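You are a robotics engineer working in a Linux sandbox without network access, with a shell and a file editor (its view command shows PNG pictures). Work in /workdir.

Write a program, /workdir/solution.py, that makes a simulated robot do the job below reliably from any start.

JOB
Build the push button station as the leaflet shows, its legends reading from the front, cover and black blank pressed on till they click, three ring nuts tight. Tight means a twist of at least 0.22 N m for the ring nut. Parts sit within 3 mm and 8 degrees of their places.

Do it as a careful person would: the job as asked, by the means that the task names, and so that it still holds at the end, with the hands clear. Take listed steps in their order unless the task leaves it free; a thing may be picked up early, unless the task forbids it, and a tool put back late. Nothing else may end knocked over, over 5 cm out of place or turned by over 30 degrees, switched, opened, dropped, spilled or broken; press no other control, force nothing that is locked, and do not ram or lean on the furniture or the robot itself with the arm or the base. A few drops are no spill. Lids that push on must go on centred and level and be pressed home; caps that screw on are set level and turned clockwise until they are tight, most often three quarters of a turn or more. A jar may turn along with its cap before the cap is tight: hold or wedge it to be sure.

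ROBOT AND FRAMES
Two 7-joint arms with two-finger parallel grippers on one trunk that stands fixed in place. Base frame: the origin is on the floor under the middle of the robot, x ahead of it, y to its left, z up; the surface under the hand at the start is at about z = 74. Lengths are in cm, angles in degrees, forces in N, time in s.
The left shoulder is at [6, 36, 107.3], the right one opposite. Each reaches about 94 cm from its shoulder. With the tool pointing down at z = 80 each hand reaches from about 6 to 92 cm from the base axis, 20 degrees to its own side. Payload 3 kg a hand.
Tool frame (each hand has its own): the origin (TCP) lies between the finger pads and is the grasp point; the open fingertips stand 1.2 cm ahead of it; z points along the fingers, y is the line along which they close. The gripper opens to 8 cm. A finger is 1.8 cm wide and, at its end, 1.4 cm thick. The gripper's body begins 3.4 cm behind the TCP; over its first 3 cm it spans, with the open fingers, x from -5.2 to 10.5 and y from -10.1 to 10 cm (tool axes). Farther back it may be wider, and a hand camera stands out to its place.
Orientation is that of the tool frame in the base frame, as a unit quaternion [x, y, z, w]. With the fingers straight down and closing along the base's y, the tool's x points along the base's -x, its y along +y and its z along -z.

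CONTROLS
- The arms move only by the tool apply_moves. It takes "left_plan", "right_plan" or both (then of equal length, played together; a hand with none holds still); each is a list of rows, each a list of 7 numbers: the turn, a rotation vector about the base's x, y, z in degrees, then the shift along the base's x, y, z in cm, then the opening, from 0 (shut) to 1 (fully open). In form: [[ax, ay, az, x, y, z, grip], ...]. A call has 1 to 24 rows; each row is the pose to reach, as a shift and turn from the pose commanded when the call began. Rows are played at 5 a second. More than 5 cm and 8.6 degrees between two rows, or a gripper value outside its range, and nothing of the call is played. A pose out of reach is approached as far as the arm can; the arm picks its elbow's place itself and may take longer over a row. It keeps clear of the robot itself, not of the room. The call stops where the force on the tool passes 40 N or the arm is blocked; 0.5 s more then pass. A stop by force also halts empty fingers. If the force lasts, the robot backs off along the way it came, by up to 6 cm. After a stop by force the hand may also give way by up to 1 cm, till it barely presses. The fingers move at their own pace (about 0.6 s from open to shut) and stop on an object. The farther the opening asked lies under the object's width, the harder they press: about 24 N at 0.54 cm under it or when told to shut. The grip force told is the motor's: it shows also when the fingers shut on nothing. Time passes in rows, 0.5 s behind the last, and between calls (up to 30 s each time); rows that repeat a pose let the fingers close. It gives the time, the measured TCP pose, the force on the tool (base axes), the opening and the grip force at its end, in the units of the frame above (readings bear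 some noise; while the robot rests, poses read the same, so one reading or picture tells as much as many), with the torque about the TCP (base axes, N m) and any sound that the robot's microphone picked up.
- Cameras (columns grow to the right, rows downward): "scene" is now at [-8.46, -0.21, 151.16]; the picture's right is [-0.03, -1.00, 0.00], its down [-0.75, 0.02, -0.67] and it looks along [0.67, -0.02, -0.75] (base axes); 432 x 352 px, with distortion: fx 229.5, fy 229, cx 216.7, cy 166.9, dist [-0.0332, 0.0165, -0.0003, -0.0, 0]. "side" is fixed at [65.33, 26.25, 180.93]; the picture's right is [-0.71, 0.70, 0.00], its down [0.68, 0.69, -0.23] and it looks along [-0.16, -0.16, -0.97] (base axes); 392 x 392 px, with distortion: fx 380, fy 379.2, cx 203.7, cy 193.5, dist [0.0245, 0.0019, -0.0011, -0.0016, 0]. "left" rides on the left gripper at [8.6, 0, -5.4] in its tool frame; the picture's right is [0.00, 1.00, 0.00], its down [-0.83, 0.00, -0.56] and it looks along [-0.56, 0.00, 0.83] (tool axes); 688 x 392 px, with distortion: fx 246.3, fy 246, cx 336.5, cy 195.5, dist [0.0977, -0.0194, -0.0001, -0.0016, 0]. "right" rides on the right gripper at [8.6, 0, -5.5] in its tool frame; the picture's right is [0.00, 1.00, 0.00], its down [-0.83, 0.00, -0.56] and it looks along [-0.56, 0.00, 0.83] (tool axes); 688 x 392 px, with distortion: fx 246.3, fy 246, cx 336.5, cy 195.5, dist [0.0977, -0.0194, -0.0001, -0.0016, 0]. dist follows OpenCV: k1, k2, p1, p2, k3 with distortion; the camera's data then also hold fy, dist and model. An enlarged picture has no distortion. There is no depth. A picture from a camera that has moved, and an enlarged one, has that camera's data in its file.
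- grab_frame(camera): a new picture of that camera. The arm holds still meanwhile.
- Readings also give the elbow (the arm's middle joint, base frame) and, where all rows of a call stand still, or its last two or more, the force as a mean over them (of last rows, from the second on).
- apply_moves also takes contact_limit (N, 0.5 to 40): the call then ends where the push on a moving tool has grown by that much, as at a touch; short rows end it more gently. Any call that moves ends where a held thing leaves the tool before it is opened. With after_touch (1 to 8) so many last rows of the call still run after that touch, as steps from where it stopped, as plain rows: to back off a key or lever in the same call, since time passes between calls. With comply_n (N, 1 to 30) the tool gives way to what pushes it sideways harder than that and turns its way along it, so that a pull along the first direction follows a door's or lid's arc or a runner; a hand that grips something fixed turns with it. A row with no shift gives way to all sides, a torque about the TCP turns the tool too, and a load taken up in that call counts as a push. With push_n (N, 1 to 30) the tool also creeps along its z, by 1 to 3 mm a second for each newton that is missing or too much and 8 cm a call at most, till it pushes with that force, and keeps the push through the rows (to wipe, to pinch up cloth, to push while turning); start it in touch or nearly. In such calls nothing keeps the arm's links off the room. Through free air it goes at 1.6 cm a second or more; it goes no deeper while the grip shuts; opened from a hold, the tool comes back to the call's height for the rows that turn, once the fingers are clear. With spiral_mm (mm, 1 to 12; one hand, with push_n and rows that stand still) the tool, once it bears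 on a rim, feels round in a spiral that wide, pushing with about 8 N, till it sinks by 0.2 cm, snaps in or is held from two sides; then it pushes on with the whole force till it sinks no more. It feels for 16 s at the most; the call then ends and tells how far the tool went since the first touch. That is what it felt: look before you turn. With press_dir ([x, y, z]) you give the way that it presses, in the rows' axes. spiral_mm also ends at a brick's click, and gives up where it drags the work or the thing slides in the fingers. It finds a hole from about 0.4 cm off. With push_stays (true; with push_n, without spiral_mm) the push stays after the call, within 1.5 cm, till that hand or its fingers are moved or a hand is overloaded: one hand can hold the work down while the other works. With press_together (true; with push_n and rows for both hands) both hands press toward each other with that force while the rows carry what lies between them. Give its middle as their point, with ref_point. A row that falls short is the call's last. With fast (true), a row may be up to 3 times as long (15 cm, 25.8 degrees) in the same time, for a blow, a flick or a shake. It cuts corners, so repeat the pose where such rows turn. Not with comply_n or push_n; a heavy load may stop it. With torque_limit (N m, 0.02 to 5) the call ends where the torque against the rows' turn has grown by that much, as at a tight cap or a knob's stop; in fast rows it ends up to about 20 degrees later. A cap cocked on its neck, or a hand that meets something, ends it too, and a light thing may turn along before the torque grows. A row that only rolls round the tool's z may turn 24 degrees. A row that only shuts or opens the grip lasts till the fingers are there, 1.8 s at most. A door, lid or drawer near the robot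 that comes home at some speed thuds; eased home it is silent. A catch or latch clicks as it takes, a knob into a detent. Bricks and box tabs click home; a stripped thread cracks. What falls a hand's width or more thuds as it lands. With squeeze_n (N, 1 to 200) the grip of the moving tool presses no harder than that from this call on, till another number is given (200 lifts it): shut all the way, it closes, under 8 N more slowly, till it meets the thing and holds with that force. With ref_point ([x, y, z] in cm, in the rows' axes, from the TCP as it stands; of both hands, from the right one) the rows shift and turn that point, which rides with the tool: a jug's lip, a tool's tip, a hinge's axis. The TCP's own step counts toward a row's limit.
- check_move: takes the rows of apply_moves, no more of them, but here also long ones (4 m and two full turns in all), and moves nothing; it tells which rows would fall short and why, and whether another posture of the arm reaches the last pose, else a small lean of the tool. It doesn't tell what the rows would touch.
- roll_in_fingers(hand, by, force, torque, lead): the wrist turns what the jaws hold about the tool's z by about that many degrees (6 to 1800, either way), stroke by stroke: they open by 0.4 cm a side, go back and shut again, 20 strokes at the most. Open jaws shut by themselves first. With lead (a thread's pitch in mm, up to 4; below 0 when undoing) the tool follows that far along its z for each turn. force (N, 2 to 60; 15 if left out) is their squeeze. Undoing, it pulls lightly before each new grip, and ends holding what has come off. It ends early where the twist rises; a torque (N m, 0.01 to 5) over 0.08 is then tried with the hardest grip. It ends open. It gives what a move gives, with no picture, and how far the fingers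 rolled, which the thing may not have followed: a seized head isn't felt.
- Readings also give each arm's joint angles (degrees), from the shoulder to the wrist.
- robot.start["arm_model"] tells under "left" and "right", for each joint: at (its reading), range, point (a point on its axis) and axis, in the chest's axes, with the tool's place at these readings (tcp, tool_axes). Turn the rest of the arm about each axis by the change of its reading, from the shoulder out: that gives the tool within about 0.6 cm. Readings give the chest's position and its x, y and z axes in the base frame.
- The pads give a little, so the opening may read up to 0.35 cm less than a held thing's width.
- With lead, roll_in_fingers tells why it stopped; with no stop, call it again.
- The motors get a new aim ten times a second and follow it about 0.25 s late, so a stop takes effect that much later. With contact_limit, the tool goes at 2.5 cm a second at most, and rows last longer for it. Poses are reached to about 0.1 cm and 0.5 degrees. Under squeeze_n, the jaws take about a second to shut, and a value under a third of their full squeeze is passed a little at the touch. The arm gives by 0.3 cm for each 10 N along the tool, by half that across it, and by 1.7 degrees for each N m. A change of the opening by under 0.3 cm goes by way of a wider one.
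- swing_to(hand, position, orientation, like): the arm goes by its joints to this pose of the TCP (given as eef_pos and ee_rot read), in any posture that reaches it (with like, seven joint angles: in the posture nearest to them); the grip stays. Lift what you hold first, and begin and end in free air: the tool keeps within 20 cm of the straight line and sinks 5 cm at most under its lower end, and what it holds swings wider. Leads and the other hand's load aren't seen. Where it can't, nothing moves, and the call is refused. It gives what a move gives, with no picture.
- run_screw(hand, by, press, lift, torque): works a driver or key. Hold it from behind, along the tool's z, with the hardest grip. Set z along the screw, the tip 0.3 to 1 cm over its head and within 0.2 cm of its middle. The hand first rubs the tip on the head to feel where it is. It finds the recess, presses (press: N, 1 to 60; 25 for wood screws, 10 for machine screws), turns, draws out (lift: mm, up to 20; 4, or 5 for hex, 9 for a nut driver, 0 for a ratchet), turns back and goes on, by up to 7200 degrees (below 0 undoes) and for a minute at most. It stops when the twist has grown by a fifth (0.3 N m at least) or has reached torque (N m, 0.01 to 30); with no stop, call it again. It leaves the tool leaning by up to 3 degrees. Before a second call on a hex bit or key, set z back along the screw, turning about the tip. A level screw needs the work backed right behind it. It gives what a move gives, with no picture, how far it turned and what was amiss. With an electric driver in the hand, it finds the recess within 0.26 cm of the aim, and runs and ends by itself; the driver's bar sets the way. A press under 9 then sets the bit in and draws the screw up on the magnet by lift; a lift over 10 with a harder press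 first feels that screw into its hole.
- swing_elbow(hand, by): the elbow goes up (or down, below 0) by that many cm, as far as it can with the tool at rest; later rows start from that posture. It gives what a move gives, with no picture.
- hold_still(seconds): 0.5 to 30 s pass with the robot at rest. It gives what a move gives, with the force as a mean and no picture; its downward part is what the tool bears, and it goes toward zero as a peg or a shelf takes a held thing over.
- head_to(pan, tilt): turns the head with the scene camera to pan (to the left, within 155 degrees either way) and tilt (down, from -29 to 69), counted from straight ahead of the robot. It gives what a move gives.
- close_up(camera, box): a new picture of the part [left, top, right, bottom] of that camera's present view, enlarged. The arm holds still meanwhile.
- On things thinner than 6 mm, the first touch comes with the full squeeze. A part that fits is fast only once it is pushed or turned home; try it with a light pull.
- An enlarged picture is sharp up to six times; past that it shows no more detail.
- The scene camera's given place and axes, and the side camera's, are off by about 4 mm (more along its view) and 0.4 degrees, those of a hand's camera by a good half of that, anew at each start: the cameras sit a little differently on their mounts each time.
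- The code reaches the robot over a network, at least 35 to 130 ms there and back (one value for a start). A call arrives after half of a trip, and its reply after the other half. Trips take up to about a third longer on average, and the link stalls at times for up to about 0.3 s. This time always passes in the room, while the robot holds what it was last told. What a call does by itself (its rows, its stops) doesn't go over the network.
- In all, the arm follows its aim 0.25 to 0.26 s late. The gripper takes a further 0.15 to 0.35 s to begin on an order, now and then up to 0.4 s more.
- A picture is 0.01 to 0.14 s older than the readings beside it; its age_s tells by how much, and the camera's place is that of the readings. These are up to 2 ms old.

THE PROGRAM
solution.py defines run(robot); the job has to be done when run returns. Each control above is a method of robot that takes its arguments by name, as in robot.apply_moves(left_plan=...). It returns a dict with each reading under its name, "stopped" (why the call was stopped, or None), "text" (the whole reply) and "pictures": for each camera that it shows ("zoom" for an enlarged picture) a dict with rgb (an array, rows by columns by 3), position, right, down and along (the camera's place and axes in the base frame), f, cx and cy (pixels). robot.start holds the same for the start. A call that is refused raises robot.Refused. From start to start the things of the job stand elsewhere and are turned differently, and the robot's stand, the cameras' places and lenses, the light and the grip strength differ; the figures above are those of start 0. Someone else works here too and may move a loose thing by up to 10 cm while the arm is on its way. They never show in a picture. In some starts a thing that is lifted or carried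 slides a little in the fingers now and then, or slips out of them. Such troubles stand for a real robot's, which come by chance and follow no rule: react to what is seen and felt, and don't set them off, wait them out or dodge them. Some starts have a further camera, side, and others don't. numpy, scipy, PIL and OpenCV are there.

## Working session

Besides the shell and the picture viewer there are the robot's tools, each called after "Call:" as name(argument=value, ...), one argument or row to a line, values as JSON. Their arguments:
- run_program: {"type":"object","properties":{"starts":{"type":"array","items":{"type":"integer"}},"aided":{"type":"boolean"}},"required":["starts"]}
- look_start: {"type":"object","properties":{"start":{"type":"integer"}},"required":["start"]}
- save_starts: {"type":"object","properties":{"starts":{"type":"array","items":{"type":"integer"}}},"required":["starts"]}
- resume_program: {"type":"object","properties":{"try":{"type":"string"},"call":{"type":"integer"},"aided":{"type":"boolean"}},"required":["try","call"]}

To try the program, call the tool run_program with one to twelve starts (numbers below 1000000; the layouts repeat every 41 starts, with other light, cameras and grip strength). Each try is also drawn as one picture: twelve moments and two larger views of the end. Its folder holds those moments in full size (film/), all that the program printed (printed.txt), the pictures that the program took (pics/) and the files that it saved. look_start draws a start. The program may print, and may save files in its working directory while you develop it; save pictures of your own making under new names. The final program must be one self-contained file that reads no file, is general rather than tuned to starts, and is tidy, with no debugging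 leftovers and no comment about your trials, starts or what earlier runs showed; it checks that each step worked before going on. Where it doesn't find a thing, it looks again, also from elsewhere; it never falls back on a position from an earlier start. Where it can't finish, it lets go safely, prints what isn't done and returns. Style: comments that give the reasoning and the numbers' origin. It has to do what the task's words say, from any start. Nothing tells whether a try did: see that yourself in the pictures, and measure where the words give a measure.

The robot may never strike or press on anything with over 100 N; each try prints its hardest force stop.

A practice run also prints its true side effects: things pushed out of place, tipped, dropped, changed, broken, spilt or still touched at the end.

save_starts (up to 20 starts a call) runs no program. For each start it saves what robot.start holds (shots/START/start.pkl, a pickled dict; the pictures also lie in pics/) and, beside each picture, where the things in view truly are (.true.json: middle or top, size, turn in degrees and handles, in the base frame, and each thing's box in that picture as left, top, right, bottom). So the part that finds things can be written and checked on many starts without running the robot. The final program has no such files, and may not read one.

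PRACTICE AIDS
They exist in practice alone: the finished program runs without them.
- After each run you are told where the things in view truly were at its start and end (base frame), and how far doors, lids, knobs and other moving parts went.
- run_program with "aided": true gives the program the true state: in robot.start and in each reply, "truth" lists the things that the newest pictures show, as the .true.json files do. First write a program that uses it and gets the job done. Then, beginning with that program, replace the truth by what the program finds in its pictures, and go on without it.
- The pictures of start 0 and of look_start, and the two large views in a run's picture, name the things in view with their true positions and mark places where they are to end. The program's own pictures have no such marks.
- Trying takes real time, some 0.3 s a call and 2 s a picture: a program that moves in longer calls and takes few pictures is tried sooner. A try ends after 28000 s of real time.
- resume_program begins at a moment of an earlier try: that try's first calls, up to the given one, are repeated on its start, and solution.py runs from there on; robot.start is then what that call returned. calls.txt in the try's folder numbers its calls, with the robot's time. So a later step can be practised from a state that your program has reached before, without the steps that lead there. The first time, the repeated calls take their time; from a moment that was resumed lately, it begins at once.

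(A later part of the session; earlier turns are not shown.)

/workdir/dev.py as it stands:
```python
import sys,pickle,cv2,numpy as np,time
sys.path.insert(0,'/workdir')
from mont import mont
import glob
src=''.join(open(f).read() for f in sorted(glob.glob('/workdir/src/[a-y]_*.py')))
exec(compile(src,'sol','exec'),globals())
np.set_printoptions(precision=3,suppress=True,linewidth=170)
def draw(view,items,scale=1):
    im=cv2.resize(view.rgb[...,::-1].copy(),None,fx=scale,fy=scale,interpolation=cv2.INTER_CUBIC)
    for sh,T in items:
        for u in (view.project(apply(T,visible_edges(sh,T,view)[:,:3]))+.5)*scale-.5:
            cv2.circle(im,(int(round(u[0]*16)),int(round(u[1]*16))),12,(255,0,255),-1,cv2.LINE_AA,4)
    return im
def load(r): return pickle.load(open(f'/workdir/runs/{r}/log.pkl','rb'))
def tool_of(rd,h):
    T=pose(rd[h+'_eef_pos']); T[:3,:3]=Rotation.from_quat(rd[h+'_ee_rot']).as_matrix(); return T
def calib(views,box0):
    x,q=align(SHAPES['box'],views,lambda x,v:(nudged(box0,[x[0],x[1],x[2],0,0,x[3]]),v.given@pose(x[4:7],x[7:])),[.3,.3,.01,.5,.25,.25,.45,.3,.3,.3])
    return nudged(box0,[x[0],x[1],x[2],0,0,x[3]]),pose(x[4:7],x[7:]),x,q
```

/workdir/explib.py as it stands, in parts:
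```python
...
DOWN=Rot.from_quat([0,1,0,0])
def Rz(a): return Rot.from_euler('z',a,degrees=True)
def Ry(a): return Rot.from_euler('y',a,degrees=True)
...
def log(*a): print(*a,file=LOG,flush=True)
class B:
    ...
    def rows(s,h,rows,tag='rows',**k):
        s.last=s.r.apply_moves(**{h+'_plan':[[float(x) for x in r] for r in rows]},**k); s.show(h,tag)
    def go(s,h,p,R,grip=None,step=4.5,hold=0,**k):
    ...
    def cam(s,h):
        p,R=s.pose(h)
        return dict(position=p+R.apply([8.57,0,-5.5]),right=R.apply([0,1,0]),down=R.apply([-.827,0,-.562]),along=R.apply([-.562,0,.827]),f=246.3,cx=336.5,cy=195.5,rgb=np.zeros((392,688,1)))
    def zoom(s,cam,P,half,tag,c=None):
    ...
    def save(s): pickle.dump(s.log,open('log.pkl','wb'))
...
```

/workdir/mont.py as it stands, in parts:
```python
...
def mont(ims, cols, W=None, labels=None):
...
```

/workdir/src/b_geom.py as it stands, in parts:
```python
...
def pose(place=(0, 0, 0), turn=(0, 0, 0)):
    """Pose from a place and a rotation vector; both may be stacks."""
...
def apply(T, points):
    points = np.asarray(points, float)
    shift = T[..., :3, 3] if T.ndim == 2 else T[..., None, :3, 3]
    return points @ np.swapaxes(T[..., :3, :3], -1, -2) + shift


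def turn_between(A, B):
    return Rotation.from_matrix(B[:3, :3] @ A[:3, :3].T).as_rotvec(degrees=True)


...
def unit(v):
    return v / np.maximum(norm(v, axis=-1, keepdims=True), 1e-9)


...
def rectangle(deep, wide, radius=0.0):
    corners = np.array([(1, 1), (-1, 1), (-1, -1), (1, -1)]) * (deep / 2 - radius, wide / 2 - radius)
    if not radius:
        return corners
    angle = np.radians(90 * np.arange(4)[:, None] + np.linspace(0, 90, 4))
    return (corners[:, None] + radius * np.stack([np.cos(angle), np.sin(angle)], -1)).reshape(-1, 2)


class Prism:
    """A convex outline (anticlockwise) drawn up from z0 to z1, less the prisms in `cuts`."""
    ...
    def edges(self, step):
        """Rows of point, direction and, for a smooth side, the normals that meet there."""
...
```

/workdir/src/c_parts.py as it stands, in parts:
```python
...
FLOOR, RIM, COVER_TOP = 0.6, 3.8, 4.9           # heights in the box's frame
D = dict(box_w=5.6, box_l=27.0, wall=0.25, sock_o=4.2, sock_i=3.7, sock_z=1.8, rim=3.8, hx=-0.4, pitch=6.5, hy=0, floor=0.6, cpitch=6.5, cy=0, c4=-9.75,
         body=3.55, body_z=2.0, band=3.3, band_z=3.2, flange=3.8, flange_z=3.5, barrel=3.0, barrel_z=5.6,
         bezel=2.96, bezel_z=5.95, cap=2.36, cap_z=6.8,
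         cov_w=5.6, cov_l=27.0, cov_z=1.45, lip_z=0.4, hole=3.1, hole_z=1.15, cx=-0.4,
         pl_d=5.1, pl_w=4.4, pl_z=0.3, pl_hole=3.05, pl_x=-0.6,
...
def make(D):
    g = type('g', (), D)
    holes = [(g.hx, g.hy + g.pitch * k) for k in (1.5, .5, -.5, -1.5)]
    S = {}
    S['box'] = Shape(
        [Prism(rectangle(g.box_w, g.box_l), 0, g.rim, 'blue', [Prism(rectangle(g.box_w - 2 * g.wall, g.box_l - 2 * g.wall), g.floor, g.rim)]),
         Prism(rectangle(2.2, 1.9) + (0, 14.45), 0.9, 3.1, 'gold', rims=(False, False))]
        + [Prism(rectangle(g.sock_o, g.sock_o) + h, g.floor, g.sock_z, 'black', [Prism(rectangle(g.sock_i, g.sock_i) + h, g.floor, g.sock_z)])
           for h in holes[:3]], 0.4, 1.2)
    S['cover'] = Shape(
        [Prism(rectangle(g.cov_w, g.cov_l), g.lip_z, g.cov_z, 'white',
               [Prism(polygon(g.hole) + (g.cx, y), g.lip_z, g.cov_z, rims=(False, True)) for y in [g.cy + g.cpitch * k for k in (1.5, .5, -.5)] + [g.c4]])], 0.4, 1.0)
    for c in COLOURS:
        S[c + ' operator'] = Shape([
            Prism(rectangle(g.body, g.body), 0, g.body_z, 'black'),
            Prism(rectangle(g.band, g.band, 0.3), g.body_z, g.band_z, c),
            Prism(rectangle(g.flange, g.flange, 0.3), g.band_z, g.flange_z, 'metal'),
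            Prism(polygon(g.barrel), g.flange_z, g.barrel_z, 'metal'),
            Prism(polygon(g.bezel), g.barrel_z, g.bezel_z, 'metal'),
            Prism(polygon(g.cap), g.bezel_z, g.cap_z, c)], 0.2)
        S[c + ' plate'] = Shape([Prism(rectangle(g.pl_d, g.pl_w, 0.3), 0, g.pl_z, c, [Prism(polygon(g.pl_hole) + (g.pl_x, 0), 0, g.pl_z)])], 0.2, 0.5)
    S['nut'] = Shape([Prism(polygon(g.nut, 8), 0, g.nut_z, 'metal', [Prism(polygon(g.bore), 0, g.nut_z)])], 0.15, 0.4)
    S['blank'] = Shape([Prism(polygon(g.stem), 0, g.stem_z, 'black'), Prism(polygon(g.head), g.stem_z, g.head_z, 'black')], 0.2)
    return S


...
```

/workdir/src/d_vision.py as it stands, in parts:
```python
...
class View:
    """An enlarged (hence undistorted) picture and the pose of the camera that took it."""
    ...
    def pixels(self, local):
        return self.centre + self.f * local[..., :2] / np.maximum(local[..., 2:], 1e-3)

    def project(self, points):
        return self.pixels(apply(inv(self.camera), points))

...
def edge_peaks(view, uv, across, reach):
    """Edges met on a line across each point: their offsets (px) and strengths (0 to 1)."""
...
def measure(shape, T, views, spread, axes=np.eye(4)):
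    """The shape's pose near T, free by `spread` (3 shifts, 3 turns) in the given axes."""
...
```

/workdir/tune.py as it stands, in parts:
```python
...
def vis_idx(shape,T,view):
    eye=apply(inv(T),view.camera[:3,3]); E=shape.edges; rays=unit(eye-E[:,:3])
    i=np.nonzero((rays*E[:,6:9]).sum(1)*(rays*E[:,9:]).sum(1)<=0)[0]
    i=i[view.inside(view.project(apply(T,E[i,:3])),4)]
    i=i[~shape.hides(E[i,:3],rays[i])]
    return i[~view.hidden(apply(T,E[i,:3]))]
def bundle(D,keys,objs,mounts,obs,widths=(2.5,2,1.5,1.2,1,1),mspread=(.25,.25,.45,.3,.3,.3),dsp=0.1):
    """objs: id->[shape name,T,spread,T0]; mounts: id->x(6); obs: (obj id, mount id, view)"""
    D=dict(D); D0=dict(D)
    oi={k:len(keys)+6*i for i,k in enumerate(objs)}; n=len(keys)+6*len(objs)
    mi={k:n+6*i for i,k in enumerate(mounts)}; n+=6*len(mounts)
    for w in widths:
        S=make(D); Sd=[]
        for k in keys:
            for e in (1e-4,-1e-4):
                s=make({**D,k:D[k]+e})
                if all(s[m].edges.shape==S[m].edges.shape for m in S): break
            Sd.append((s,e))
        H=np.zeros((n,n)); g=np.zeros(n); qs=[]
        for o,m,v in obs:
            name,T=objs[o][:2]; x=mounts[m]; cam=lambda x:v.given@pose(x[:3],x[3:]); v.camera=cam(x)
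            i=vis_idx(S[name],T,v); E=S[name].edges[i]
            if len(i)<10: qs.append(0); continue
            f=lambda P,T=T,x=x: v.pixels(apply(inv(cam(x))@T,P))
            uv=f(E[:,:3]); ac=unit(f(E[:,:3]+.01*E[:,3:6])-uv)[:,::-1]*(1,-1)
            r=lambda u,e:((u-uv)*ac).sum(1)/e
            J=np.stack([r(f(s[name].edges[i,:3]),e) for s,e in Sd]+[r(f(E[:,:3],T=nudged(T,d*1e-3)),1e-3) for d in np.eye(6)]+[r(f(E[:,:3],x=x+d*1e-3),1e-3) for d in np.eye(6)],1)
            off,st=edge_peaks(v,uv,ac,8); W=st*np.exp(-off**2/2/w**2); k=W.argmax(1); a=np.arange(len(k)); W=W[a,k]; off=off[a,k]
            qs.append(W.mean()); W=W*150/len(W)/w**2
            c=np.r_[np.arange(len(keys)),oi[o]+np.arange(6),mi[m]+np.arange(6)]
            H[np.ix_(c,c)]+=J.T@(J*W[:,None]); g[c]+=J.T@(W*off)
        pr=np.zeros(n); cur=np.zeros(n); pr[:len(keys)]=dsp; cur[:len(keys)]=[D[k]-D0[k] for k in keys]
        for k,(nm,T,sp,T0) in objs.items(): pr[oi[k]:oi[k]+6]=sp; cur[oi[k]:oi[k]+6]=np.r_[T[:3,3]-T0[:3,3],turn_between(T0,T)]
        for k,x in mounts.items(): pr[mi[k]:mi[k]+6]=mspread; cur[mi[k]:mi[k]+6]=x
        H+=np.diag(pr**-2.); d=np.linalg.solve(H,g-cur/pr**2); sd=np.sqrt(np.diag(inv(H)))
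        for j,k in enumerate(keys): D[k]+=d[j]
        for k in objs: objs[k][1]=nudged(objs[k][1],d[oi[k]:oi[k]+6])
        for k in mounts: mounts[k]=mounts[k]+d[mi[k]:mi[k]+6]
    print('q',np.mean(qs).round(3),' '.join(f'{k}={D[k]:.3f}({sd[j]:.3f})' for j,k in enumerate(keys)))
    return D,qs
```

View /workdir/tmp/m.png

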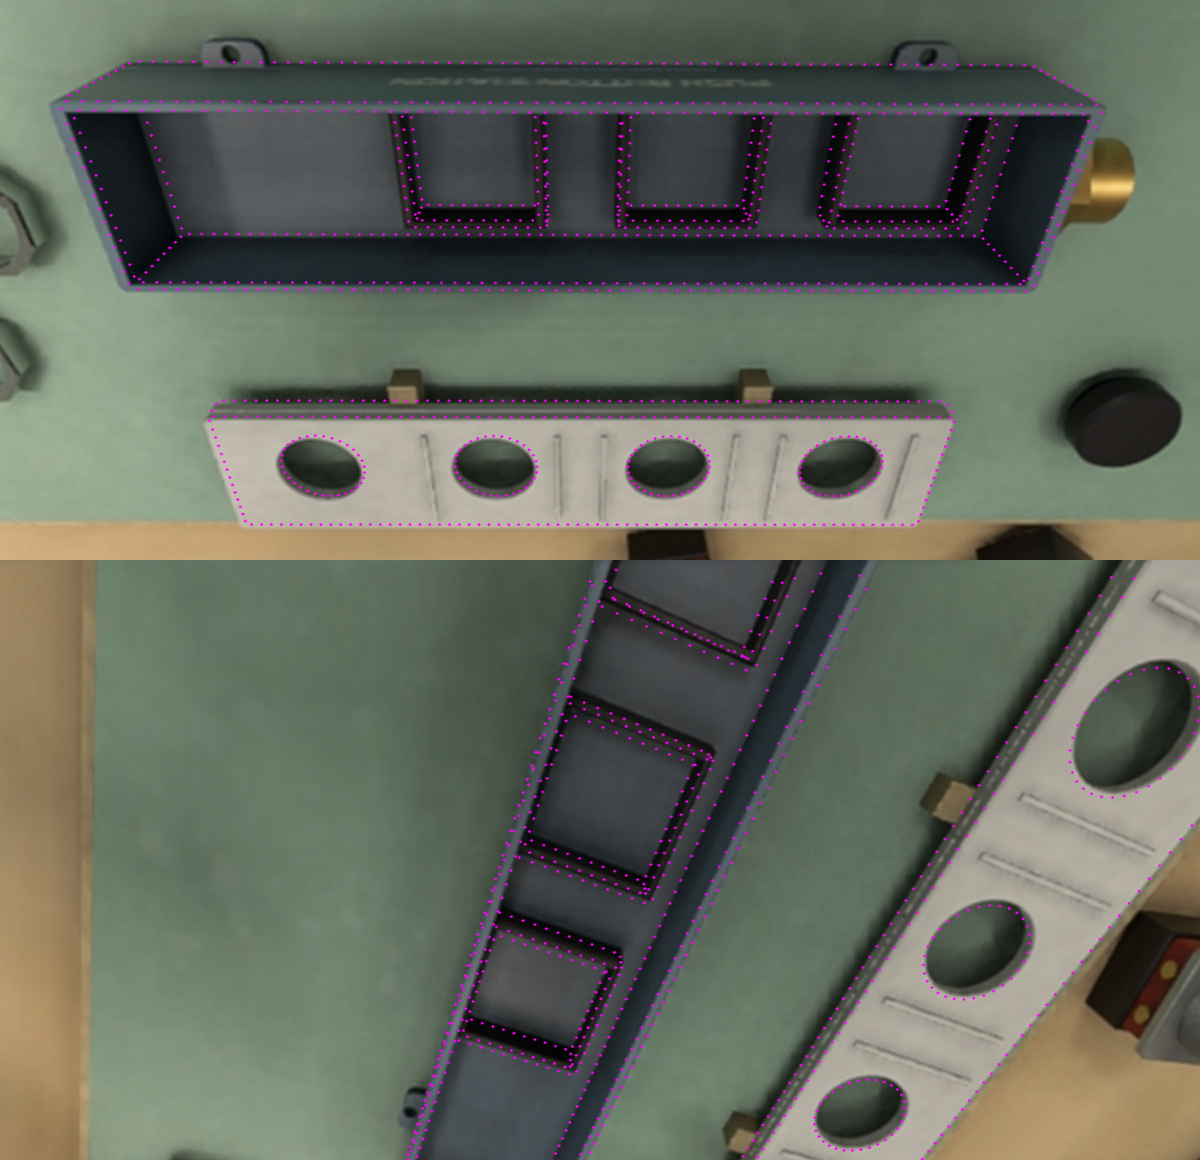

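```bash
cd /workdir; cat > exp10.py <<'E'
def run(robot):
    b=B(robot); T=b.T; b.quiet=True
    C=lambda n: np.array(T[n]['centre'])
    bx=C('station box')+[0,-1,0]
    b.go('left',[30,62,105],DOWN); b.go('right',[28,-65,105],DOWN)
    b.last=robot.head_to(pan=-3,tilt=52)
    r=robot.close_up(camera='scene',box=[0,0,432,352]); c=r['pictures']['zoom']; b.log.append(('scene',c,{},r.get('truth')))
    for y in (30,-8,-46): b.zoom('scene',[50,y,75],30,'tile',c)
    allT=b.log[0][3]
    def view(h,P,R,dist,half,tag):
        p=np.array(P)-R.apply([-.562,0,.827])*dist-R.apply([8.57,0,-5.5])
        b.go(h,p,R); b.rows(h,[[0,0,0,0,0,0,1]]*2); b.zoom(h,P,half,tag)
    for h in ('left','right'):
        for yaw,tl,d in ((0,0,22),(80,0,22),(80,25,22),(0,30,22),(0,30,32),(-80,25,22),(-80,0,22)):
            view(h,bx+[0,0,1],Rz(yaw)*Ry(tl)*DOWN,d,9,'cal')
        if h=='left':
            for col in ('white','green','red'):
                P=C(col+' button operator')
                if np.hypot(P[0]-6,P[1]-36)>72 or P[0]>bx[0]+10: continue
                for yaw,tl in ((0,0),(70,20),(-70,-10)): view(h,P,Rz(yaw)*Ry(tl)*DOWN,21,4.5,col+' operator')
            for yaw,tl in ((0,0),(-60,20),(60,-10)): view(h,C('black hole blank'),Rz(yaw)*Ry(tl)*DOWN,20,3.5,'blank')
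            b.go(h,[30,62,105],DOWN)
        else:
            for yaw,tl in ((0,0),(60,0),(-60,0)): view(h,C('station cover'),Rz(yaw)*Ry(tl)*DOWN,21,8,'cover')
            for yaw,tl in ((0,0),(70,20),(-70,0)): view(h,C('white legend plate'),Rz(yaw)*Ry(tl)*DOWN,19,5.5,'plates')
            P=[t['centre'] for t in allT if t['name']=='ring nut'][0]
            for yaw,tl in ((0,0),(-70,25),(70,0)): view(h,P,Rz(yaw)*Ry(tl)*DOWN,19,3.5,'nut')
    b.save()
E
cat explib.py exp10.py > solution.py
```

```text
(no output)
```

Call:
run_program(
  starts=[0,9,14],
  aided=true,
)

```text
start 0: the program ran to its end; ended at 121 s after 95 calls; force stops 0; side effects: none; picture: runs/013_start0/film.png
truly, at the start (base frame, cm): white button operator middle [72.9, 17.4, 77.8], turned -37.0 degrees; white legend plate middle [44.0, -28.0, 75.9], turned -90.0 degrees; green button operator middle [59.9, 38.2, 75.9], turned 148.0 degrees; green legend plate middle [44.0, -35.0, 75.9], turned -90.0 degrees; red button operator middle [72.6, 1.2, 77.4], turned 103.0 degrees; red legend plate middle [44.0, -21.0, 75.9], turned -90.0 degrees; station cover middle [64.8, -3.0, 76.5], turned -90.0 degrees; ring nut middle [55.0, -22.5, 75.4], turned -90.0 degrees; ring nut middle [60.4, -25.2, 75.4], turned -172.0 degrees; ring nut middle [53.7, -28.5, 75.4], turned -166.0 degrees; black hole blank middle [63.1, 17.6, 75.7], turned 47.0 degrees; station box middle [53.0, -2.0, 76.8], turned -90.0 degrees; green kit board middle [54.0, -3.0, 75.0], turned -90.0 degrees; leaflet middle [92.4, 0.6, 87.3], turned -107.0 degrees; blue work shirt middle [66.7, -52.7, 78.4]
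truly, at the end (base frame, cm): white button operator middle [72.9, 17.4, 77.8], turned -37.0 degrees; white legend plate middle [44.0, -28.0, 75.9], turned -90.0 degrees; green button operator middle [59.9, 38.2, 75.9], turned 148.0 degrees; green legend plate middle [44.0, -35.0, 75.9], turned -90.0 degrees; red button operator middle [72.6, 1.2, 77.4], turned 103.0 degrees; red legend plate middle [44.0, -21.0, 75.9], turned -90.0 degrees; station cover middle [64.8, -3.0, 76.5], turned -90.0 degrees; ring nut middle [55.0, -22.5, 75.4], turned -90.0 degrees; ring nut middle [60.4, -25.2, 75.4], turned -172.0 degrees; ring nut middle [53.7, -28.5, 75.4], turned -166.0 degrees; black hole blank middle [63.1, 17.6, 75.7], turned 47.0 degrees; green kit board middle [54.0, -3.0, 75.0], turned -90.0 degrees; station box middle [53.0, -2.0, 76.8], turned -90.0 degrees; blue work shirt middle [66.7, -52.7, 78.4]

start 9: the program ran to its end; ended at 135 s after 104 calls; force stops 0; side effects: none; picture: runs/013_start9/film.png
truly, at the start (base frame, cm): white button operator middle [32.2, -18.1, 78.3], turned 85.0 degrees; white legend plate middle [34.0, -43.0, 75.9], turned -90.0 degrees; green button operator middle [65.4, 14.6, 75.9], turned -123.0 degrees; green legend plate middle [34.0, -50.0, 75.9], turned -90.0 degrees; red button operator middle [35.5, 14.1, 78.3], turned 166.0 degrees; red legend plate middle [34.0, -36.0, 75.9], turned -90.0 degrees; station cover middle [54.8, -18.0, 76.5], turned -90.0 degrees; ring nut middle [45.0, -37.5, 75.4], turned -90.0 degrees; ring nut middle [50.0, -43.7, 75.4], turned -90.0 degrees; ring nut middle [45.0, -49.9, 75.4], turned -90.0 degrees; black hole blank middle [55.0, 2.0, 75.7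], turned -90.0 degrees; leaflet middle [74.0, -31.0, 87.3], turned -93.0 degrees; blue work shirt middle [56.7, -67.7, 78.4]; station box middle [43.0, -17.0, 76.8], turned -90.0 degrees; green kit board middle [44.0, -18.0, 75.0], turned -90.0 degrees
truly, at the end (base frame, cm): white button operator middle [32.2, -18.1, 78.3], turned 85.0 degrees; white legend plate middle [34.0, -43.0, 75.9], turned -90.0 degrees; green button operator middle [65.4, 14.6, 75.9], turned -123.0 degrees; green legend plate middle [34.0, -50.0, 75.9], turned -90.0 degrees; red button operator middle [35.5, 14.1, 78.3], turned 166.0 degrees; red legend plate middle [34.0, -36.0, 75.9], turned -90.0 degrees; station cover middle [54.8, -18.0, 76.5], turned -90.0 degrees; ring nut middle [45.0, -37.5, 75.4], turned -90.0 degrees; ring nut middle [50.0, -43.7, 75.4], turned -90.0 degrees; ring nut middle [45.0, -49.9, 75.4], turned -90.0 degrees; black hole blank middle [55.0, 2.0, 75.7], turned -90.0 degrees; green kit board middle [44.0, -18.0, 75.0], turned -90.0 degrees; station box middle [43.0, -17.0, 76.8], turned -90.0 degrees; leaflet middle [74.0, -31.0, 87.3], turned -93.0 degrees; blue work shirt middle [56.7, -67.7, 78.4]

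start 14: the program ran to its end; ended at 130 s after 104 calls; force stops 0; side effects: none; picture: runs/013_start14/film.png
truly, at the start (base frame, cm): white button operator middle [64.3, 23.2, 78.3], turned 53.0 degrees; white legend plate middle [39.0, -33.0, 75.9], turned -90.0 degrees; green button operator middle [52.5, 17.6, 78.3], turned 78.0 degrees; green legend plate middle [39.0, -40.0, 75.9], turned -90.0 degrees; red button operator middle [40.0, -10.5, 78.3], turned 77.0 degrees; red legend plate middle [39.0, -26.0, 75.9], turned -90.0 degrees; station cover middle [60.8, -11.8, 76.5], turned -109.0 degrees; ring nut middle [50.0, -27.5, 75.4], turned -90.0 degrees; ring nut middle [55.0, -33.7, 75.4], turned -90.0 degrees; ring nut middle [50.0, -39.9, 75.4], turned -90.0 degrees; black hole blank middle [60.0, 12.0, 75.7], turned -90.0 degrees; station box middle [48.0, -7.0, 76.8], turned -90.0 degrees; green kit board middle [49.0, -8.0, 75.0], turned -90.0 degrees; leaflet middle [87.1, -19.9, 87.3], turned -73.0 degrees; blue work shirt middle [61.7, -57.7, 78.4]
truly, at the end (base frame, cm): white button operator middle [64.3, 23.2, 78.3], turned 53.0 degrees; white legend plate middle [39.0, -33.0, 75.9], turned -90.0 degrees; green button operator middle [52.5, 17.6, 78.3], turned 78.0 degrees; green legend plate middle [39.0, -40.0, 75.9], turned -90.0 degrees; red button operator middle [40.0, -10.5, 78.3], turned 77.0 degrees; red legend plate middle [39.0, -26.0, 75.9], turned -90.0 degrees; station cover middle [60.8, -11.8, 76.5], turned -109.0 degrees; ring nut middle [50.0, -27.5, 75.4], turned -90.0 degrees; ring nut middle [55.0, -33.7, 75.4], turned -90.0 degrees; ring nut middle [50.0, -39.9, 75.4], turned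 -90.0 degrees; black hole blank middle [60.0, 12.0, 75.7], turned -90.0 degrees; green kit board middle [49.0, -8.0, 75.0], turned -90.0 degrees; station box middle [48.0, -7.0, 76.8], turned -90.0 degrees; blue work shirt middle [61.7, -57.7, 78.4]; leaflet middle [87.1, -19.9, 87.3], turned -73.0 degrees
```

```bash
cd /workdir; cat > tmp/t3.py <<'E'
from tune import *
objs={};mounts={};obs=[];SH={}
for s in (0,9,14):
    L=load(f'013_start{s}'); T={t['name']:t for l in L for t in l[3]}
    box0=pose(np.r_[np.array(T['station box']['centre'][:2])-[0,1],BOARD])
    cal=[View(l[1]) for l in L if l[0]=='cal']
    objs[s]=['box',box0,[.05,.05,.005,.01,.01,.2],box0]
    for h,vs in (('l',cal[:7]),('r',cal[7:])):
        B,C,x,q=calib(vs,box0); mounts[s,h]=x[4:]; obs+=[(s,(s,h),v) for v in vs]
    if s in(0,9):
        c0=box0@pose((11.8,0,.8)); objs[s,'c']=['cover',c0,[.1,.1,.005,.1,.1,.3],c0]
        obs+=[((s,'c'),(s,'r'),View(l[1])) for l in L if l[0]=='cover']
D2,qs=bundle(D,'box_w box_l wall rim floor sock_o sock_i sock_z hx hy pitch cov_w cov_l cov_z lip_z hole cx cy cpitch c4'.split(),objs,mounts,obs,(3,3,2.5,2,2,1.5,1.2,1,1))
print(np.round(qs,2))
for k,o in objs.items(): print(k,o[1][:3,3]-o[3][:3,3],turn_between(o[3],o[1]))
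for k in mounts: print(k,mounts[k])
S=make(D2)
for o,m,v in obs[:14]:
    B,q=measure(S['box'],objs[o][1],[v],[.1,.1,.1,.3,.3,.3]); print(B[:3,3]-objs[o][1][:3,3],turn_between(objs[o][1],B),round(q,2))
pickle.dump((objs,mounts,D2),open('tmp/b13.pkl','wb'))
E
./py tmp/t3.py
```

```text
q 0.716 box_w=5.534(0.007) box_l=26.811(0.028) wall=0.231(0.002) rim=3.856(0.007) floor=0.688(0.008) sock_o=4.246(0.006) sock_i=3.781(0.005) sock_z=1.840(0.007) hx=-0.402(0.002) hy=-0.009(0.005) pitch=6.527(0.007) cov_w=5.583(0.009) cov_l=27.000(0.040) cov_z=1.502(0.009) lip_z=0.539(0.015) hole=3.120(0.007) cx=-0.377(0.005) cy=-0.007(0.015) cpitch=6.533(0.010) c4=-9.796(0.019)
[0.6  0.64 0.77 0.67 0.78 0.67 0.74 0.59 0.67 0.76 0.59 0.77 0.65 0.65 0.83 0.78 0.78 0.69 0.72 0.75 0.72 0.81 0.76 0.71 0.71 0.77 0.73 0.72 0.79 0.76 0.74 0.86 0.84
 0.85 0.68 0.68 0.63 0.64 0.83 0.72 0.55 0.68 0.64 0.71 0.67 0.78 0.59 0.68]
0 [ 0.022  0.001 -0.001] [-0.002  0.001 -0.023]
(0, 'c') [-0.033 -0.038  0.002] [ 0.069 -0.105  0.047]
9 [0.02  0.029 0.004] [ 0.001  0.001 -0.137]
(9, 'c') [-0.026  0.08  -0.001] [-0.046 -0.043 -0.144]
14 [-0.011  0.04  -0.   ] [0.001 0.003 0.234]
(0, 'l') [ 0.028 -0.331  0.095 -0.455  0.104 -0.167]
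(0, 'r') [ 0.029  0.179 -0.297 -0.07   0.078  0.285]
(9, 'l') [-0.016 -0.425  0.126 -0.025  0.162  0.145]
(9, 'r') [ 0.083  0.145 -0.166 -0.156 -0.035  0.094]
(14, 'l') [-0.099 -0.035 -0.15  -0.064  0.083 -0.045]
(14, 'r') [-0.173  0.304  0.086  0.199  0.045 -0.367]
[0.02  0.046 0.027] [-0.055 -0.457  0.001] 0.72
[0.018 0.069 0.014] [ 0.082  0.143 -0.09 ] 0.8
[ 0.016  0.052 -0.054] [-0.006 -0.08  -0.013] 0.81
[-0.013  0.031 -0.022] [-0.034 -0.12   0.028] 0.74
[ 0.001  0.008 -0.037] [-0.004 -0.111  0.027] 0.83
[ 0.009  0.071 -0.041] [-0.09   0.104  0.036] 0.77
[-0.009  0.014  0.003] [-0.236  0.371 -0.121] 0.79
[-0.041 -0.044  0.036] [ 0.122 -0.158  0.077] 0.66
[-0.032 -0.045 -0.011] [0.016 0.288 0.103] 0.77
[-0.014 -0.01  -0.034] [-0.025  0.171 -0.002] 0.8
[ 0.025 -0.053 -0.021] [ 0.013  0.076 -0.029] 0.71
[-0.007 -0.026 -0.023] [ 0.08   0.203 -0.023] 0.79
[ 0.009 -0.102 -0.016] [-0.143 -0.048  0.021] 0.76
[-0.039 -0.019  0.014] [ 0.01   0.238 -0.003] 0.73
```

```bash
cd /workdir; python3 - <<'E'
s=open('tune.py').read()
s=s.replace("mi={k:n+6*i for i,k in enumerate(mounts)}; n+=6*len(mounts)","M=len(mspread); mi={k:n+M*i for i,k in enumerate(mounts)}; n+=M*len(mounts)\n    for k in mounts: mounts[k]=np.r_[mounts[k],np.zeros(M-len(mounts[k]))]")
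s=s.replace("cam=lambda x:v.given@pose(x[:3],x[3:])","cam=lambda x:v.given@pose(x[:3],x[3:6])")
s=s.replace("f=lambda P,T=T,x=x: v.pixels(apply(inv(cam(x))@T,P))","f=lambda P,T=T,x=x: v.pixels(lens(apply(inv(cam(x))@T,P),x[6:]))")
s=s.replace("x=x+d*1e-3),1e-3) for d in np.eye(6)]","x=x+d*1e-3),1e-3) for d in np.eye(M)]").replace("mi[m]+np.arange(6)","mi[m]+np.arange(M)").replace("mi[k]+6]","mi[k]+M]")
s+='''
def lens(P,x):
    if not len(x): return P
    q=P[:,:2]/P[:,2:]; r=(q**2).sum(1,keepdims=True)
    q=q*(1+x[0]/100+x[1]/100*r)*[1,1+x[2]/100]+x[3:5]/100
    return np.c_[q,np.ones(len(q))]
'''
open('tune.py','w').write(s)
E
sed -e 's/(3,3,2.5,2,2,1.5,1.2,1,1))/(3,3,2.5,2,2,1.5,1.2,1,1),mspread=(.25,.25,.45,.3,.3,.3,1,1,.3,.5,.5))/' -e '/^for o,m,v in obs\[:14/,$d' tmp/t3.py > tmp/t4.py; ./py tmp/t4.py
```

```text
q 0.722 box_w=5.560(0.010) box_l=26.889(0.043) wall=0.233(0.002) rim=3.855(0.007) floor=0.685(0.008) sock_o=4.268(0.008) sock_i=3.799(0.007) sock_z=1.835(0.008) hx=-0.404(0.002) hy=-0.005(0.006) pitch=6.553(0.011) cov_w=5.606(0.011) cov_l=27.027(0.049) cov_z=1.508(0.010) lip_z=0.544(0.016) hole=3.130(0.007) cx=-0.378(0.005) cy=-0.013(0.016) cpitch=6.555(0.012) c4=-9.821(0.022)
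[0.63 0.66 0.78 0.68 0.78 0.66 0.76 0.6  0.69 0.76 0.6  0.77 0.66 0.64 0.82 0.79 0.78 0.71 0.72 0.76 0.74 0.81 0.76 0.71 0.73 0.78 0.74 0.72 0.8  0.76 0.75 0.85 0.84
 0.85 0.68 0.68 0.63 0.65 0.82 0.72 0.55 0.7  0.63 0.71 0.68 0.79 0.62 0.71]
0 [ 0.022 -0.002 -0.002] [-0.002  0.002 -0.018]
(0, 'c') [-0.035 -0.031  0.002] [ 0.076 -0.09   0.053]
9 [0.022 0.029 0.003] [ 0.     0.001 -0.173]
(9, 'c') [-0.029  0.084 -0.001] [-0.08  -0.025 -0.201]
14 [-0.013  0.034 -0.001] [0.001 0.004 0.254]
(0, 'l') [-0.006 -0.346  0.005 -0.147 -0.159 -0.159 -0.196  0.776  0.237 -0.62  -0.595]
(0, 'r') [ 0.046  0.178 -0.237  0.122  0.199  0.273 -0.838  1.2    0.062  0.293 -0.345]
(9, 'l') [ 0.03  -0.433  0.041  0.069  0.333  0.163 -0.266  1.168  0.113  0.514 -0.19 ]
(9, 'r') [ 0.081  0.138 -0.128  0.06  -0.109  0.132 -0.714  0.939  0.133 -0.139 -0.41 ]
(14, 'l') [-0.103 -0.039 -0.197 -0.086  0.088 -0.064 -0.205  0.34  -0.002 -0.005  0.032]
(14, 'r') [-0.211  0.297  0.105  0.389 -0.132 -0.373 -0.709  1.016  0.119 -0.482 -0.352]
```

```bash
cd /workdir; cat > tmp/t5.py <<'E'
from tune import *
objs,mounts,D2=pickle.load(open('tmp/b13.pkl','rb')); S=make(D2)
L=load('013_start9'); cal=[View(l[1]) for l in L if l[0]=='cal']
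ims=[]
for k in (0,3,8,9):
    v=cal[k]; x=mounts[9,'l' if k<7 else 'r']; v.camera=v.given@pose(x[:3],x[3:6])
    im=draw(v,[(S['box'],objs[9][1])],4)
    for y in (12,-12):
        u=(v.project(apply(objs[9][1],[0,y if k<7 else y*.4,2]))*4).astype(int); u=np.clip(u,[240,240],[688*4-240,389*4-240])
        ims.append(im[u[1]-240:u[1]+240,u[0]-240:u[0]+240])
cv2.imwrite('tmp/m.png',mont(ims,4))
E
./py tmp/t5.py
```

```text
(no output)
```

View /workdir/tmp/m.png

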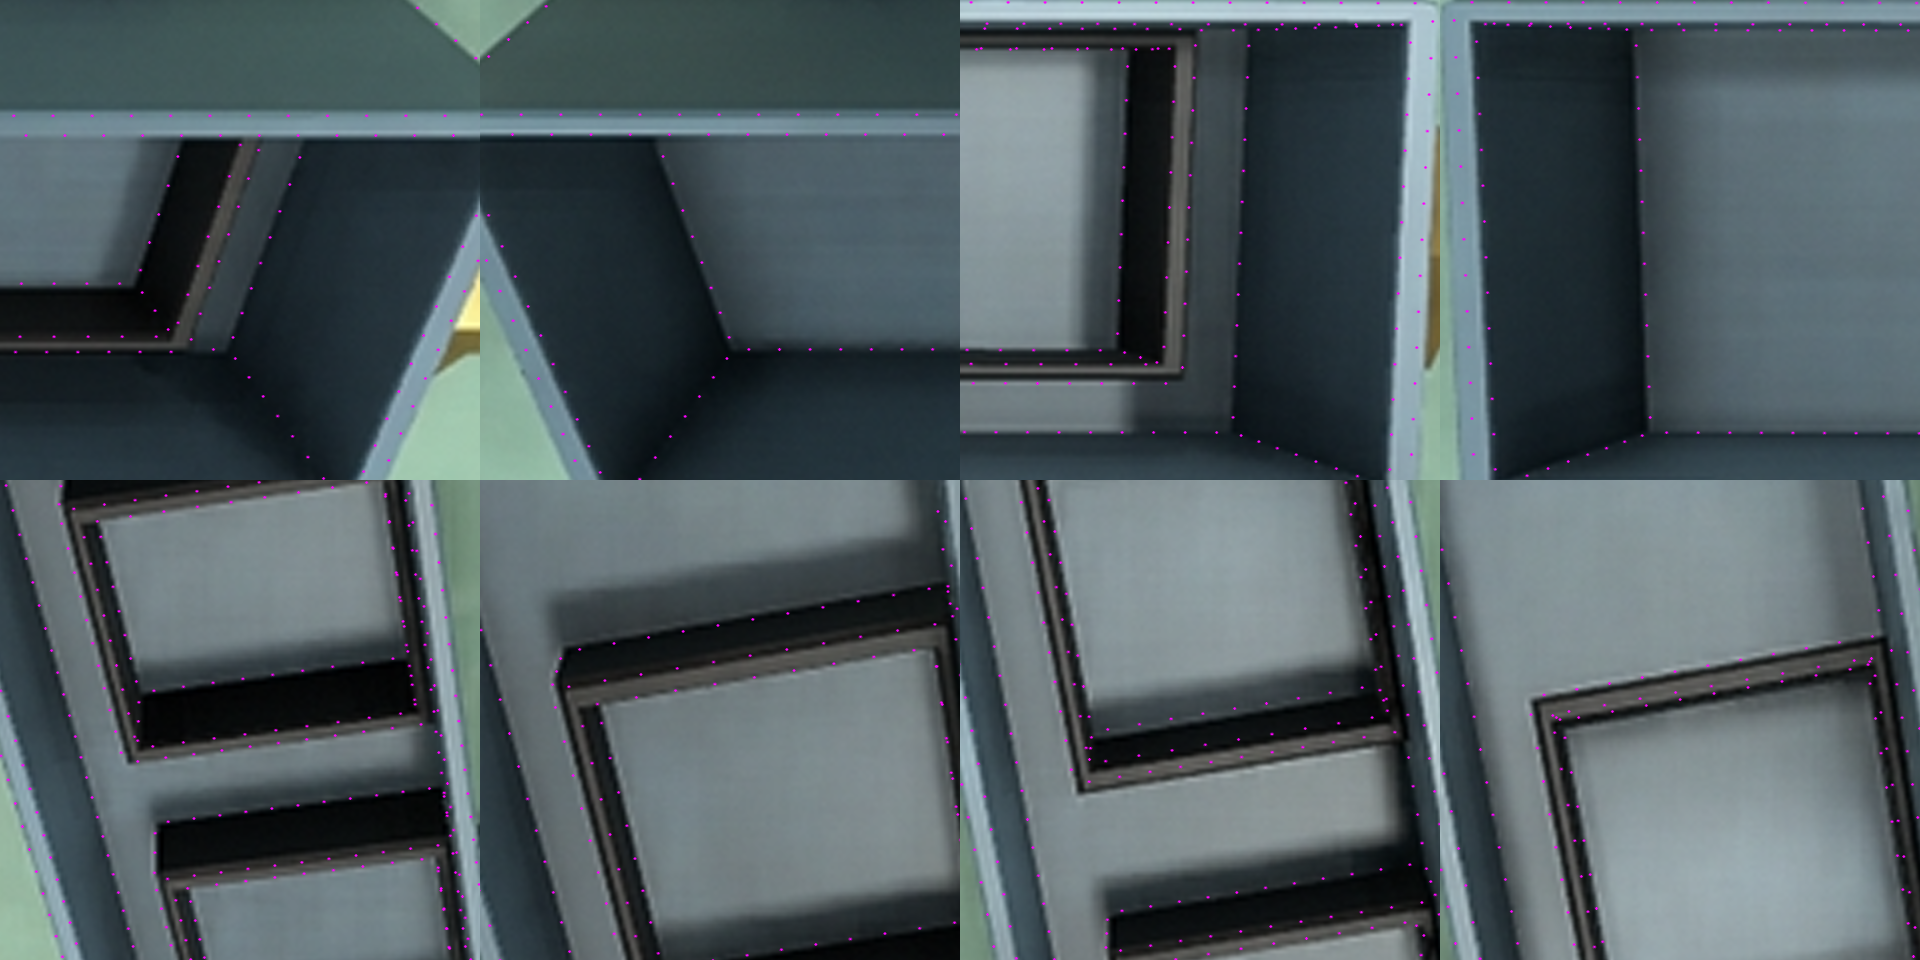

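```bash
cd /workdir; cat > tmp/t6.py <<'E'
from tune import *
objs0,mounts,D2=pickle.load(open('tmp/b13.pkl','rb'))
D2.update(box_l=27.0,cov_l=27.0)
objs={};obs=[];vs={}
for s in (0,9,14):
    L=load(f'013_start{s}'); cal=[View(l[1]) for l in L if l[0]=='cal']
    for k,v in enumerate(cal):
        m=(s,'l' if k<7 else 'r'); x=mounts[m]; v.camera=v.given@pose(x[:3],x[3:6])
        B,q=measure(make(D2)['box'],objs0[s][1],[v],[.15,.15,.15,.3,.3,.3])
        objs[s,k]=['box',B,[.3,.3,.3,1,1,1],B]; obs.append(((s,k),m,v))
D3,qs=bundle(D2,'box_w wall rim floor sock_o sock_i sock_z hx hy pitch'.split(),objs,mounts,obs,(2.5,2,2,1.5,1.2,1,1),mspread=[100]*0+[1e3]*0+[.25,.25,.45,.3,.3,.3])
print(np.round(qs,2))
S=make(D3)['box']; res={}
for o,m,v in obs:
    T=objs[o][1]; i=vis_idx(S,T,v); E=S.edges[i]; uv=v.project(apply(T,E[:,:3])); ac=unit(v.project(apply(T,E[:,:3]+.01*E[:,3:6]))-uv)[:,::-1]*(1,-1)
    off,st=edge_peaks(v,uv,ac,5); W=st*np.exp(-off**2/2/4); k=W.argmax(1); a=np.arange(len(k))
    for e,o_,s_ in zip(E,off[a,k],st[a,k]):
        if abs(e[5])>.5: continue
        key=(round(e[2],2),'x' if abs(e[4])>.5 else 'y',round(e[0] if abs(e[4])>.5 else e[1],1)); res.setdefault(key,[]).append((o_,s_))
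for k in sorted(res):
    r=np.array(res[k]); print(k[0],k[1],k[2],len(r),'%.2f %.2f %.2f'%(np.median(r[:,0]),r[:,0].std(),r[:,1].mean()),end=' | ')
pickle.dump((objs,mounts,D3),open('tmp/b13f.pkl','wb'))
E
./py tmp/t6.py
```

```text
q 0.785 box_w=5.579(0.004) wall=0.231(0.002) rim=3.845(0.016) floor=0.650(0.016) sock_o=4.277(0.004) sock_i=3.814(0.003) sock_z=1.823(0.016) hx=-0.401(0.002) hy=-0.001(0.007) pitch=6.573(0.004)
[0.72 0.81 0.81 0.74 0.82 0.77 0.8  0.65 0.78 0.8  0.71 0.79 0.76 0.74 0.75 0.84 0.82 0.76 0.83 0.78 0.8  0.75 0.83 0.82 0.78 0.84 0.79 0.82 0.72 0.77 0.81 0.72 0.83
 0.8  0.8  0.77 0.81 0.8  0.78 0.82 0.8  0.83]
0.0 x -2.8 476 -0.00 0.61 0.93 | 0.65 x -2.6 1269 -0.18 1.08 0.94 | 0.65 x -2.5 33 -0.09 0.10 0.99 | 0.65 x -2.3 501 0.23 0.56 0.96 | 0.65 x 1.5 1050 0.01 0.30 0.98 | 0.65 x 2.6 2228 -0.03 0.31 0.94 | 0.65 y -13.3 284 0.08 0.28 0.96 | 0.65 y -5.4 66 -0.99 0.19 0.98 | 0.65 y -5.2 336 -0.08 0.39 0.98 | 0.65 y -1.4 120 0.13 0.53 0.98 | 0.65 y -1.1 302 -1.04 0.93 0.96 | 0.65 y 1.1 302 -0.51 1.10 0.97 | 0.65 y 1.4 120 0.12 0.43 0.98 | 0.65 y 5.2 336 0.07 0.36 0.98 | 0.65 y 5.4 66 -1.04 0.27 0.96 | 0.65 y 7.7 368 -0.95 0.51 0.97 | 0.65 y 8.0 21 -0.06 0.12 0.98 | 0.65 y 11.8 216 -0.31 0.25 0.99 | 0.65 y 13.3 212 0.06 0.21 0.95 | 1.82 x -2.5 1046 -0.21 0.53 0.99 | 1.82 x -2.3 948 0.82 0.70 0.95 | 1.82 x 1.5 1137 -0.06 0.67 0.94 | 1.82 x 1.7 1256 0.33 0.34 0.97 | 1.82 y -5.4 444 0.20 1.31 0.93 | 1.82 y -5.2 408 -0.18 0.52 0.97 | 1.82 y -1.4 408 0.02 0.73 0.92 | 1.82 y -1.1 444 0.15 1.22 0.94 | 1.82 y 1.1 444 0.08 0.57 0.94 | 1.82 y 1.4 408 0.11 0.76 0.93 | 1.82 y 5.2 408 -0.13 0.41 0.96 | 1.82 y 5.4 444 0.18 1.46 0.92 | 1.82 y 7.7 441 0.21 0.80 0.95 | 1.82 y 8.0 393 -0.18 1.06 0.92 | 1.82 y 11.8 228 -0.10 0.33 0.97 | 1.82 y 12.0 246 0.46 0.70 0.86 |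 3.84 x -2.8 2402 0.10 0.57 0.89 | 3.84 x -2.6 2344 0.06 0.53 0.95 | 3.84 x 2.6 2362 -0.01 0.26 0.97 | 3.84 x 2.8 2416 0.16 1.06 0.81 | 3.84 y -13.5 288 -1.85 1.40 0.79 | 3.84 y -13.3 283 0.28 0.32 0.99 | 3.84 y 13.3 282 0.26 0.25 0.99 | 3.84 y 13.5 284 -2.07 1.12 0.83 | 
```

```bash
cd /workdir; python3 - <<'E'
s=open('/workdir/src/c_parts.py').read()
s=s.replace("g.box_l - 2 * g.wall","g.in_l").replace("wall=0.25,","wall=0.235, in_l=26.4, sock_zi=1.82,")
s=s.replace("Prism(rectangle(g.sock_i, g.sock_i) + h, g.floor, g.sock_z)","Prism(rectangle(g.sock_i, g.sock_i) + h, g.floor, g.sock_z, rims=(True, False))")
s=s.replace("sock_o=4.2, sock_i=3.7, sock_z=1.8, rim=3.8","sock_o=4.32, sock_i=3.8, sock_z=1.78, rim=3.84").replace("floor=0.6,","floor=0.65,").replace(" pitch=6.5,"," pitch=6.53,").replace("cpitch=6.5,","cpitch=6.53,").replace("c4=-9.75","c4=-9.8").replace("cov_z=1.45, lip_z=0.4","cov_z=1.5, lip_z=0.5")
open('/workdir/src/c_parts.py','w').write(s)
E
sed -i "s/'box_w box_l wall/'box_w box_l in_l wall/" tmp/t3.py; ./py tmp/t3.py
```

```text
Traceback (most recent call last):
  File "/workdir/tmp/t3.py", line 13, in <module>
    D2,qs=bundle(D,'box_w box_l in_l wall rim floor sock_o sock_i sock_z hx hy pitch cov_w cov_l cov_z lip_z hole cx cy cpitch c4'.split(),objs,mounts,obs,(3,3,2.5,2,2,1.5,1.2,1,1))
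          ~~~~~~^^^^^^^^^^^^^^^^^^^^^^^^^^^^^^^^^^^^^^^^^^^^^^^^^^^^^^^^^^^^^^^^^^^^^^^^^^^^^^^^^^^^^^^^^^^^^^^^^^^^^^^^^^^^^^^^^^^^^^^^^^^^^^^^^^^^^^^^^^^^^^^^^^^^^^^^^^^^^^^^^^^^^
  File "/workdir/tune.py", line 30, in bundle
    J=np.stack([r(f(s[name].edges[i,:3]),e) for s,e in Sd]+[r(f(E[:,:3],T=nudged(T,d*1e-3)),1e-3) for d in np.eye(6)]+[r(f(E[:,:3],x=x+d*1e-3),1e-3) for d in np.eye(M)],1)
                    ~~~~~~~~~~~~~^^^^^^
IndexError: index 1120 is out of bounds for axis 0 with size 1120
```

```bash
cd /workdir; sed -i 's/D=dict(D); D0=dict(D)/D={k:v+(.0013+.0001*j)*(k in keys) for j,(k,v) in enumerate(D.items())}; D0=dict(D)/' tune.py; ./py tmp/t3.py
```

```text
q 0.739 box_w=5.515(0.006) box_l=26.962(0.026) in_l=26.279(0.024) wall=0.224(0.002) rim=3.863(0.007) floor=0.705(0.007) sock_o=4.258(0.005) sock_i=3.776(0.006) sock_z=1.762(0.009) hx=-0.405(0.002) hy=-0.010(0.004) pitch=6.518(0.007) cov_w=5.580(0.009) cov_l=26.983(0.038) cov_z=1.503(0.009) lip_z=0.542(0.015) hole=3.118(0.006) cx=-0.376(0.005) cy=-0.009(0.015) cpitch=6.529(0.009) c4=-9.791(0.019)
[0.62 0.67 0.81 0.72 0.81 0.74 0.72 0.61 0.68 0.82 0.62 0.81 0.71 0.65 0.83 0.77 0.78 0.75 0.7  0.82 0.75 0.83 0.82 0.72 0.74 0.76 0.8  0.77 0.83 0.8  0.72 0.86 0.84
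 0.85 0.68 0.69 0.68 0.63 0.83 0.75 0.55 0.73 0.66 0.75 0.68 0.82 0.63 0.68]
0 [0.02 0.01 0.  ] [-0.002  0.002  0.001]
(0, 'c') [-0.033 -0.037  0.001] [ 0.07  -0.104  0.085]
9 [0.02  0.033 0.002] [-0.001  0.001 -0.18 ]
(9, 'c') [-0.026  0.082 -0.001] [-0.044 -0.044 -0.195]
14 [-0.011  0.05  -0.001] [-0.001  0.003  0.297]
(0, 'l') [ 0.022 -0.323  0.12  -0.441  0.122 -0.192]
(0, 'r') [ 0.016  0.179 -0.282 -0.07   0.11   0.256]
(9, 'l') [-0.019 -0.435  0.159 -0.049  0.165  0.186]
(9, 'r') [ 0.092  0.144 -0.153 -0.161 -0.057  0.138]
(14, 'l') [-0.109 -0.035 -0.12  -0.064  0.11  -0.107]
(14, 'r') [-0.186  0.316  0.093  0.217  0.087 -0.421]
[0.039 0.007 0.008] [ 0.13  -0.482  0.107] 0.71
[0.019 0.084 0.003] [-0.129  0.139 -0.119] 0.77
[ 0.011  0.051 -0.028] [ 0.062 -0.032 -0.003] 0.85
[-0.015  0.009 -0.006] [ 0.156 -0.105  0.032] 0.77
[-0.003  0.005 -0.028] [ 0.068 -0.101  0.022] 0.83
[ 0.01   0.059 -0.05 ] [-0.119  0.113  0.026] 0.81
[-0.008  0.026 -0.008] [-0.326  0.398 -0.128] 0.77
[-0.03  -0.015  0.024] [-0.089 -0.171 -0.06 ] 0.65
[-0.028 -0.025 -0.022] [-0.096  0.263  0.088] 0.75
[-0.018 -0.005 -0.008] [-0.007  0.244  0.002] 0.83
[ 0.02  -0.056  0.016] [-0.04   0.089 -0.039] 0.74
[-0.006  0.003 -0.022] [-0.107  0.185 -0.04 ] 0.81
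[ 0.008 -0.113 -0.027] [-0.134 -0.063  0.018] 0.8
[-0.038 -0.015 -0.008] [-0.114  0.249  0.003] 0.72
```

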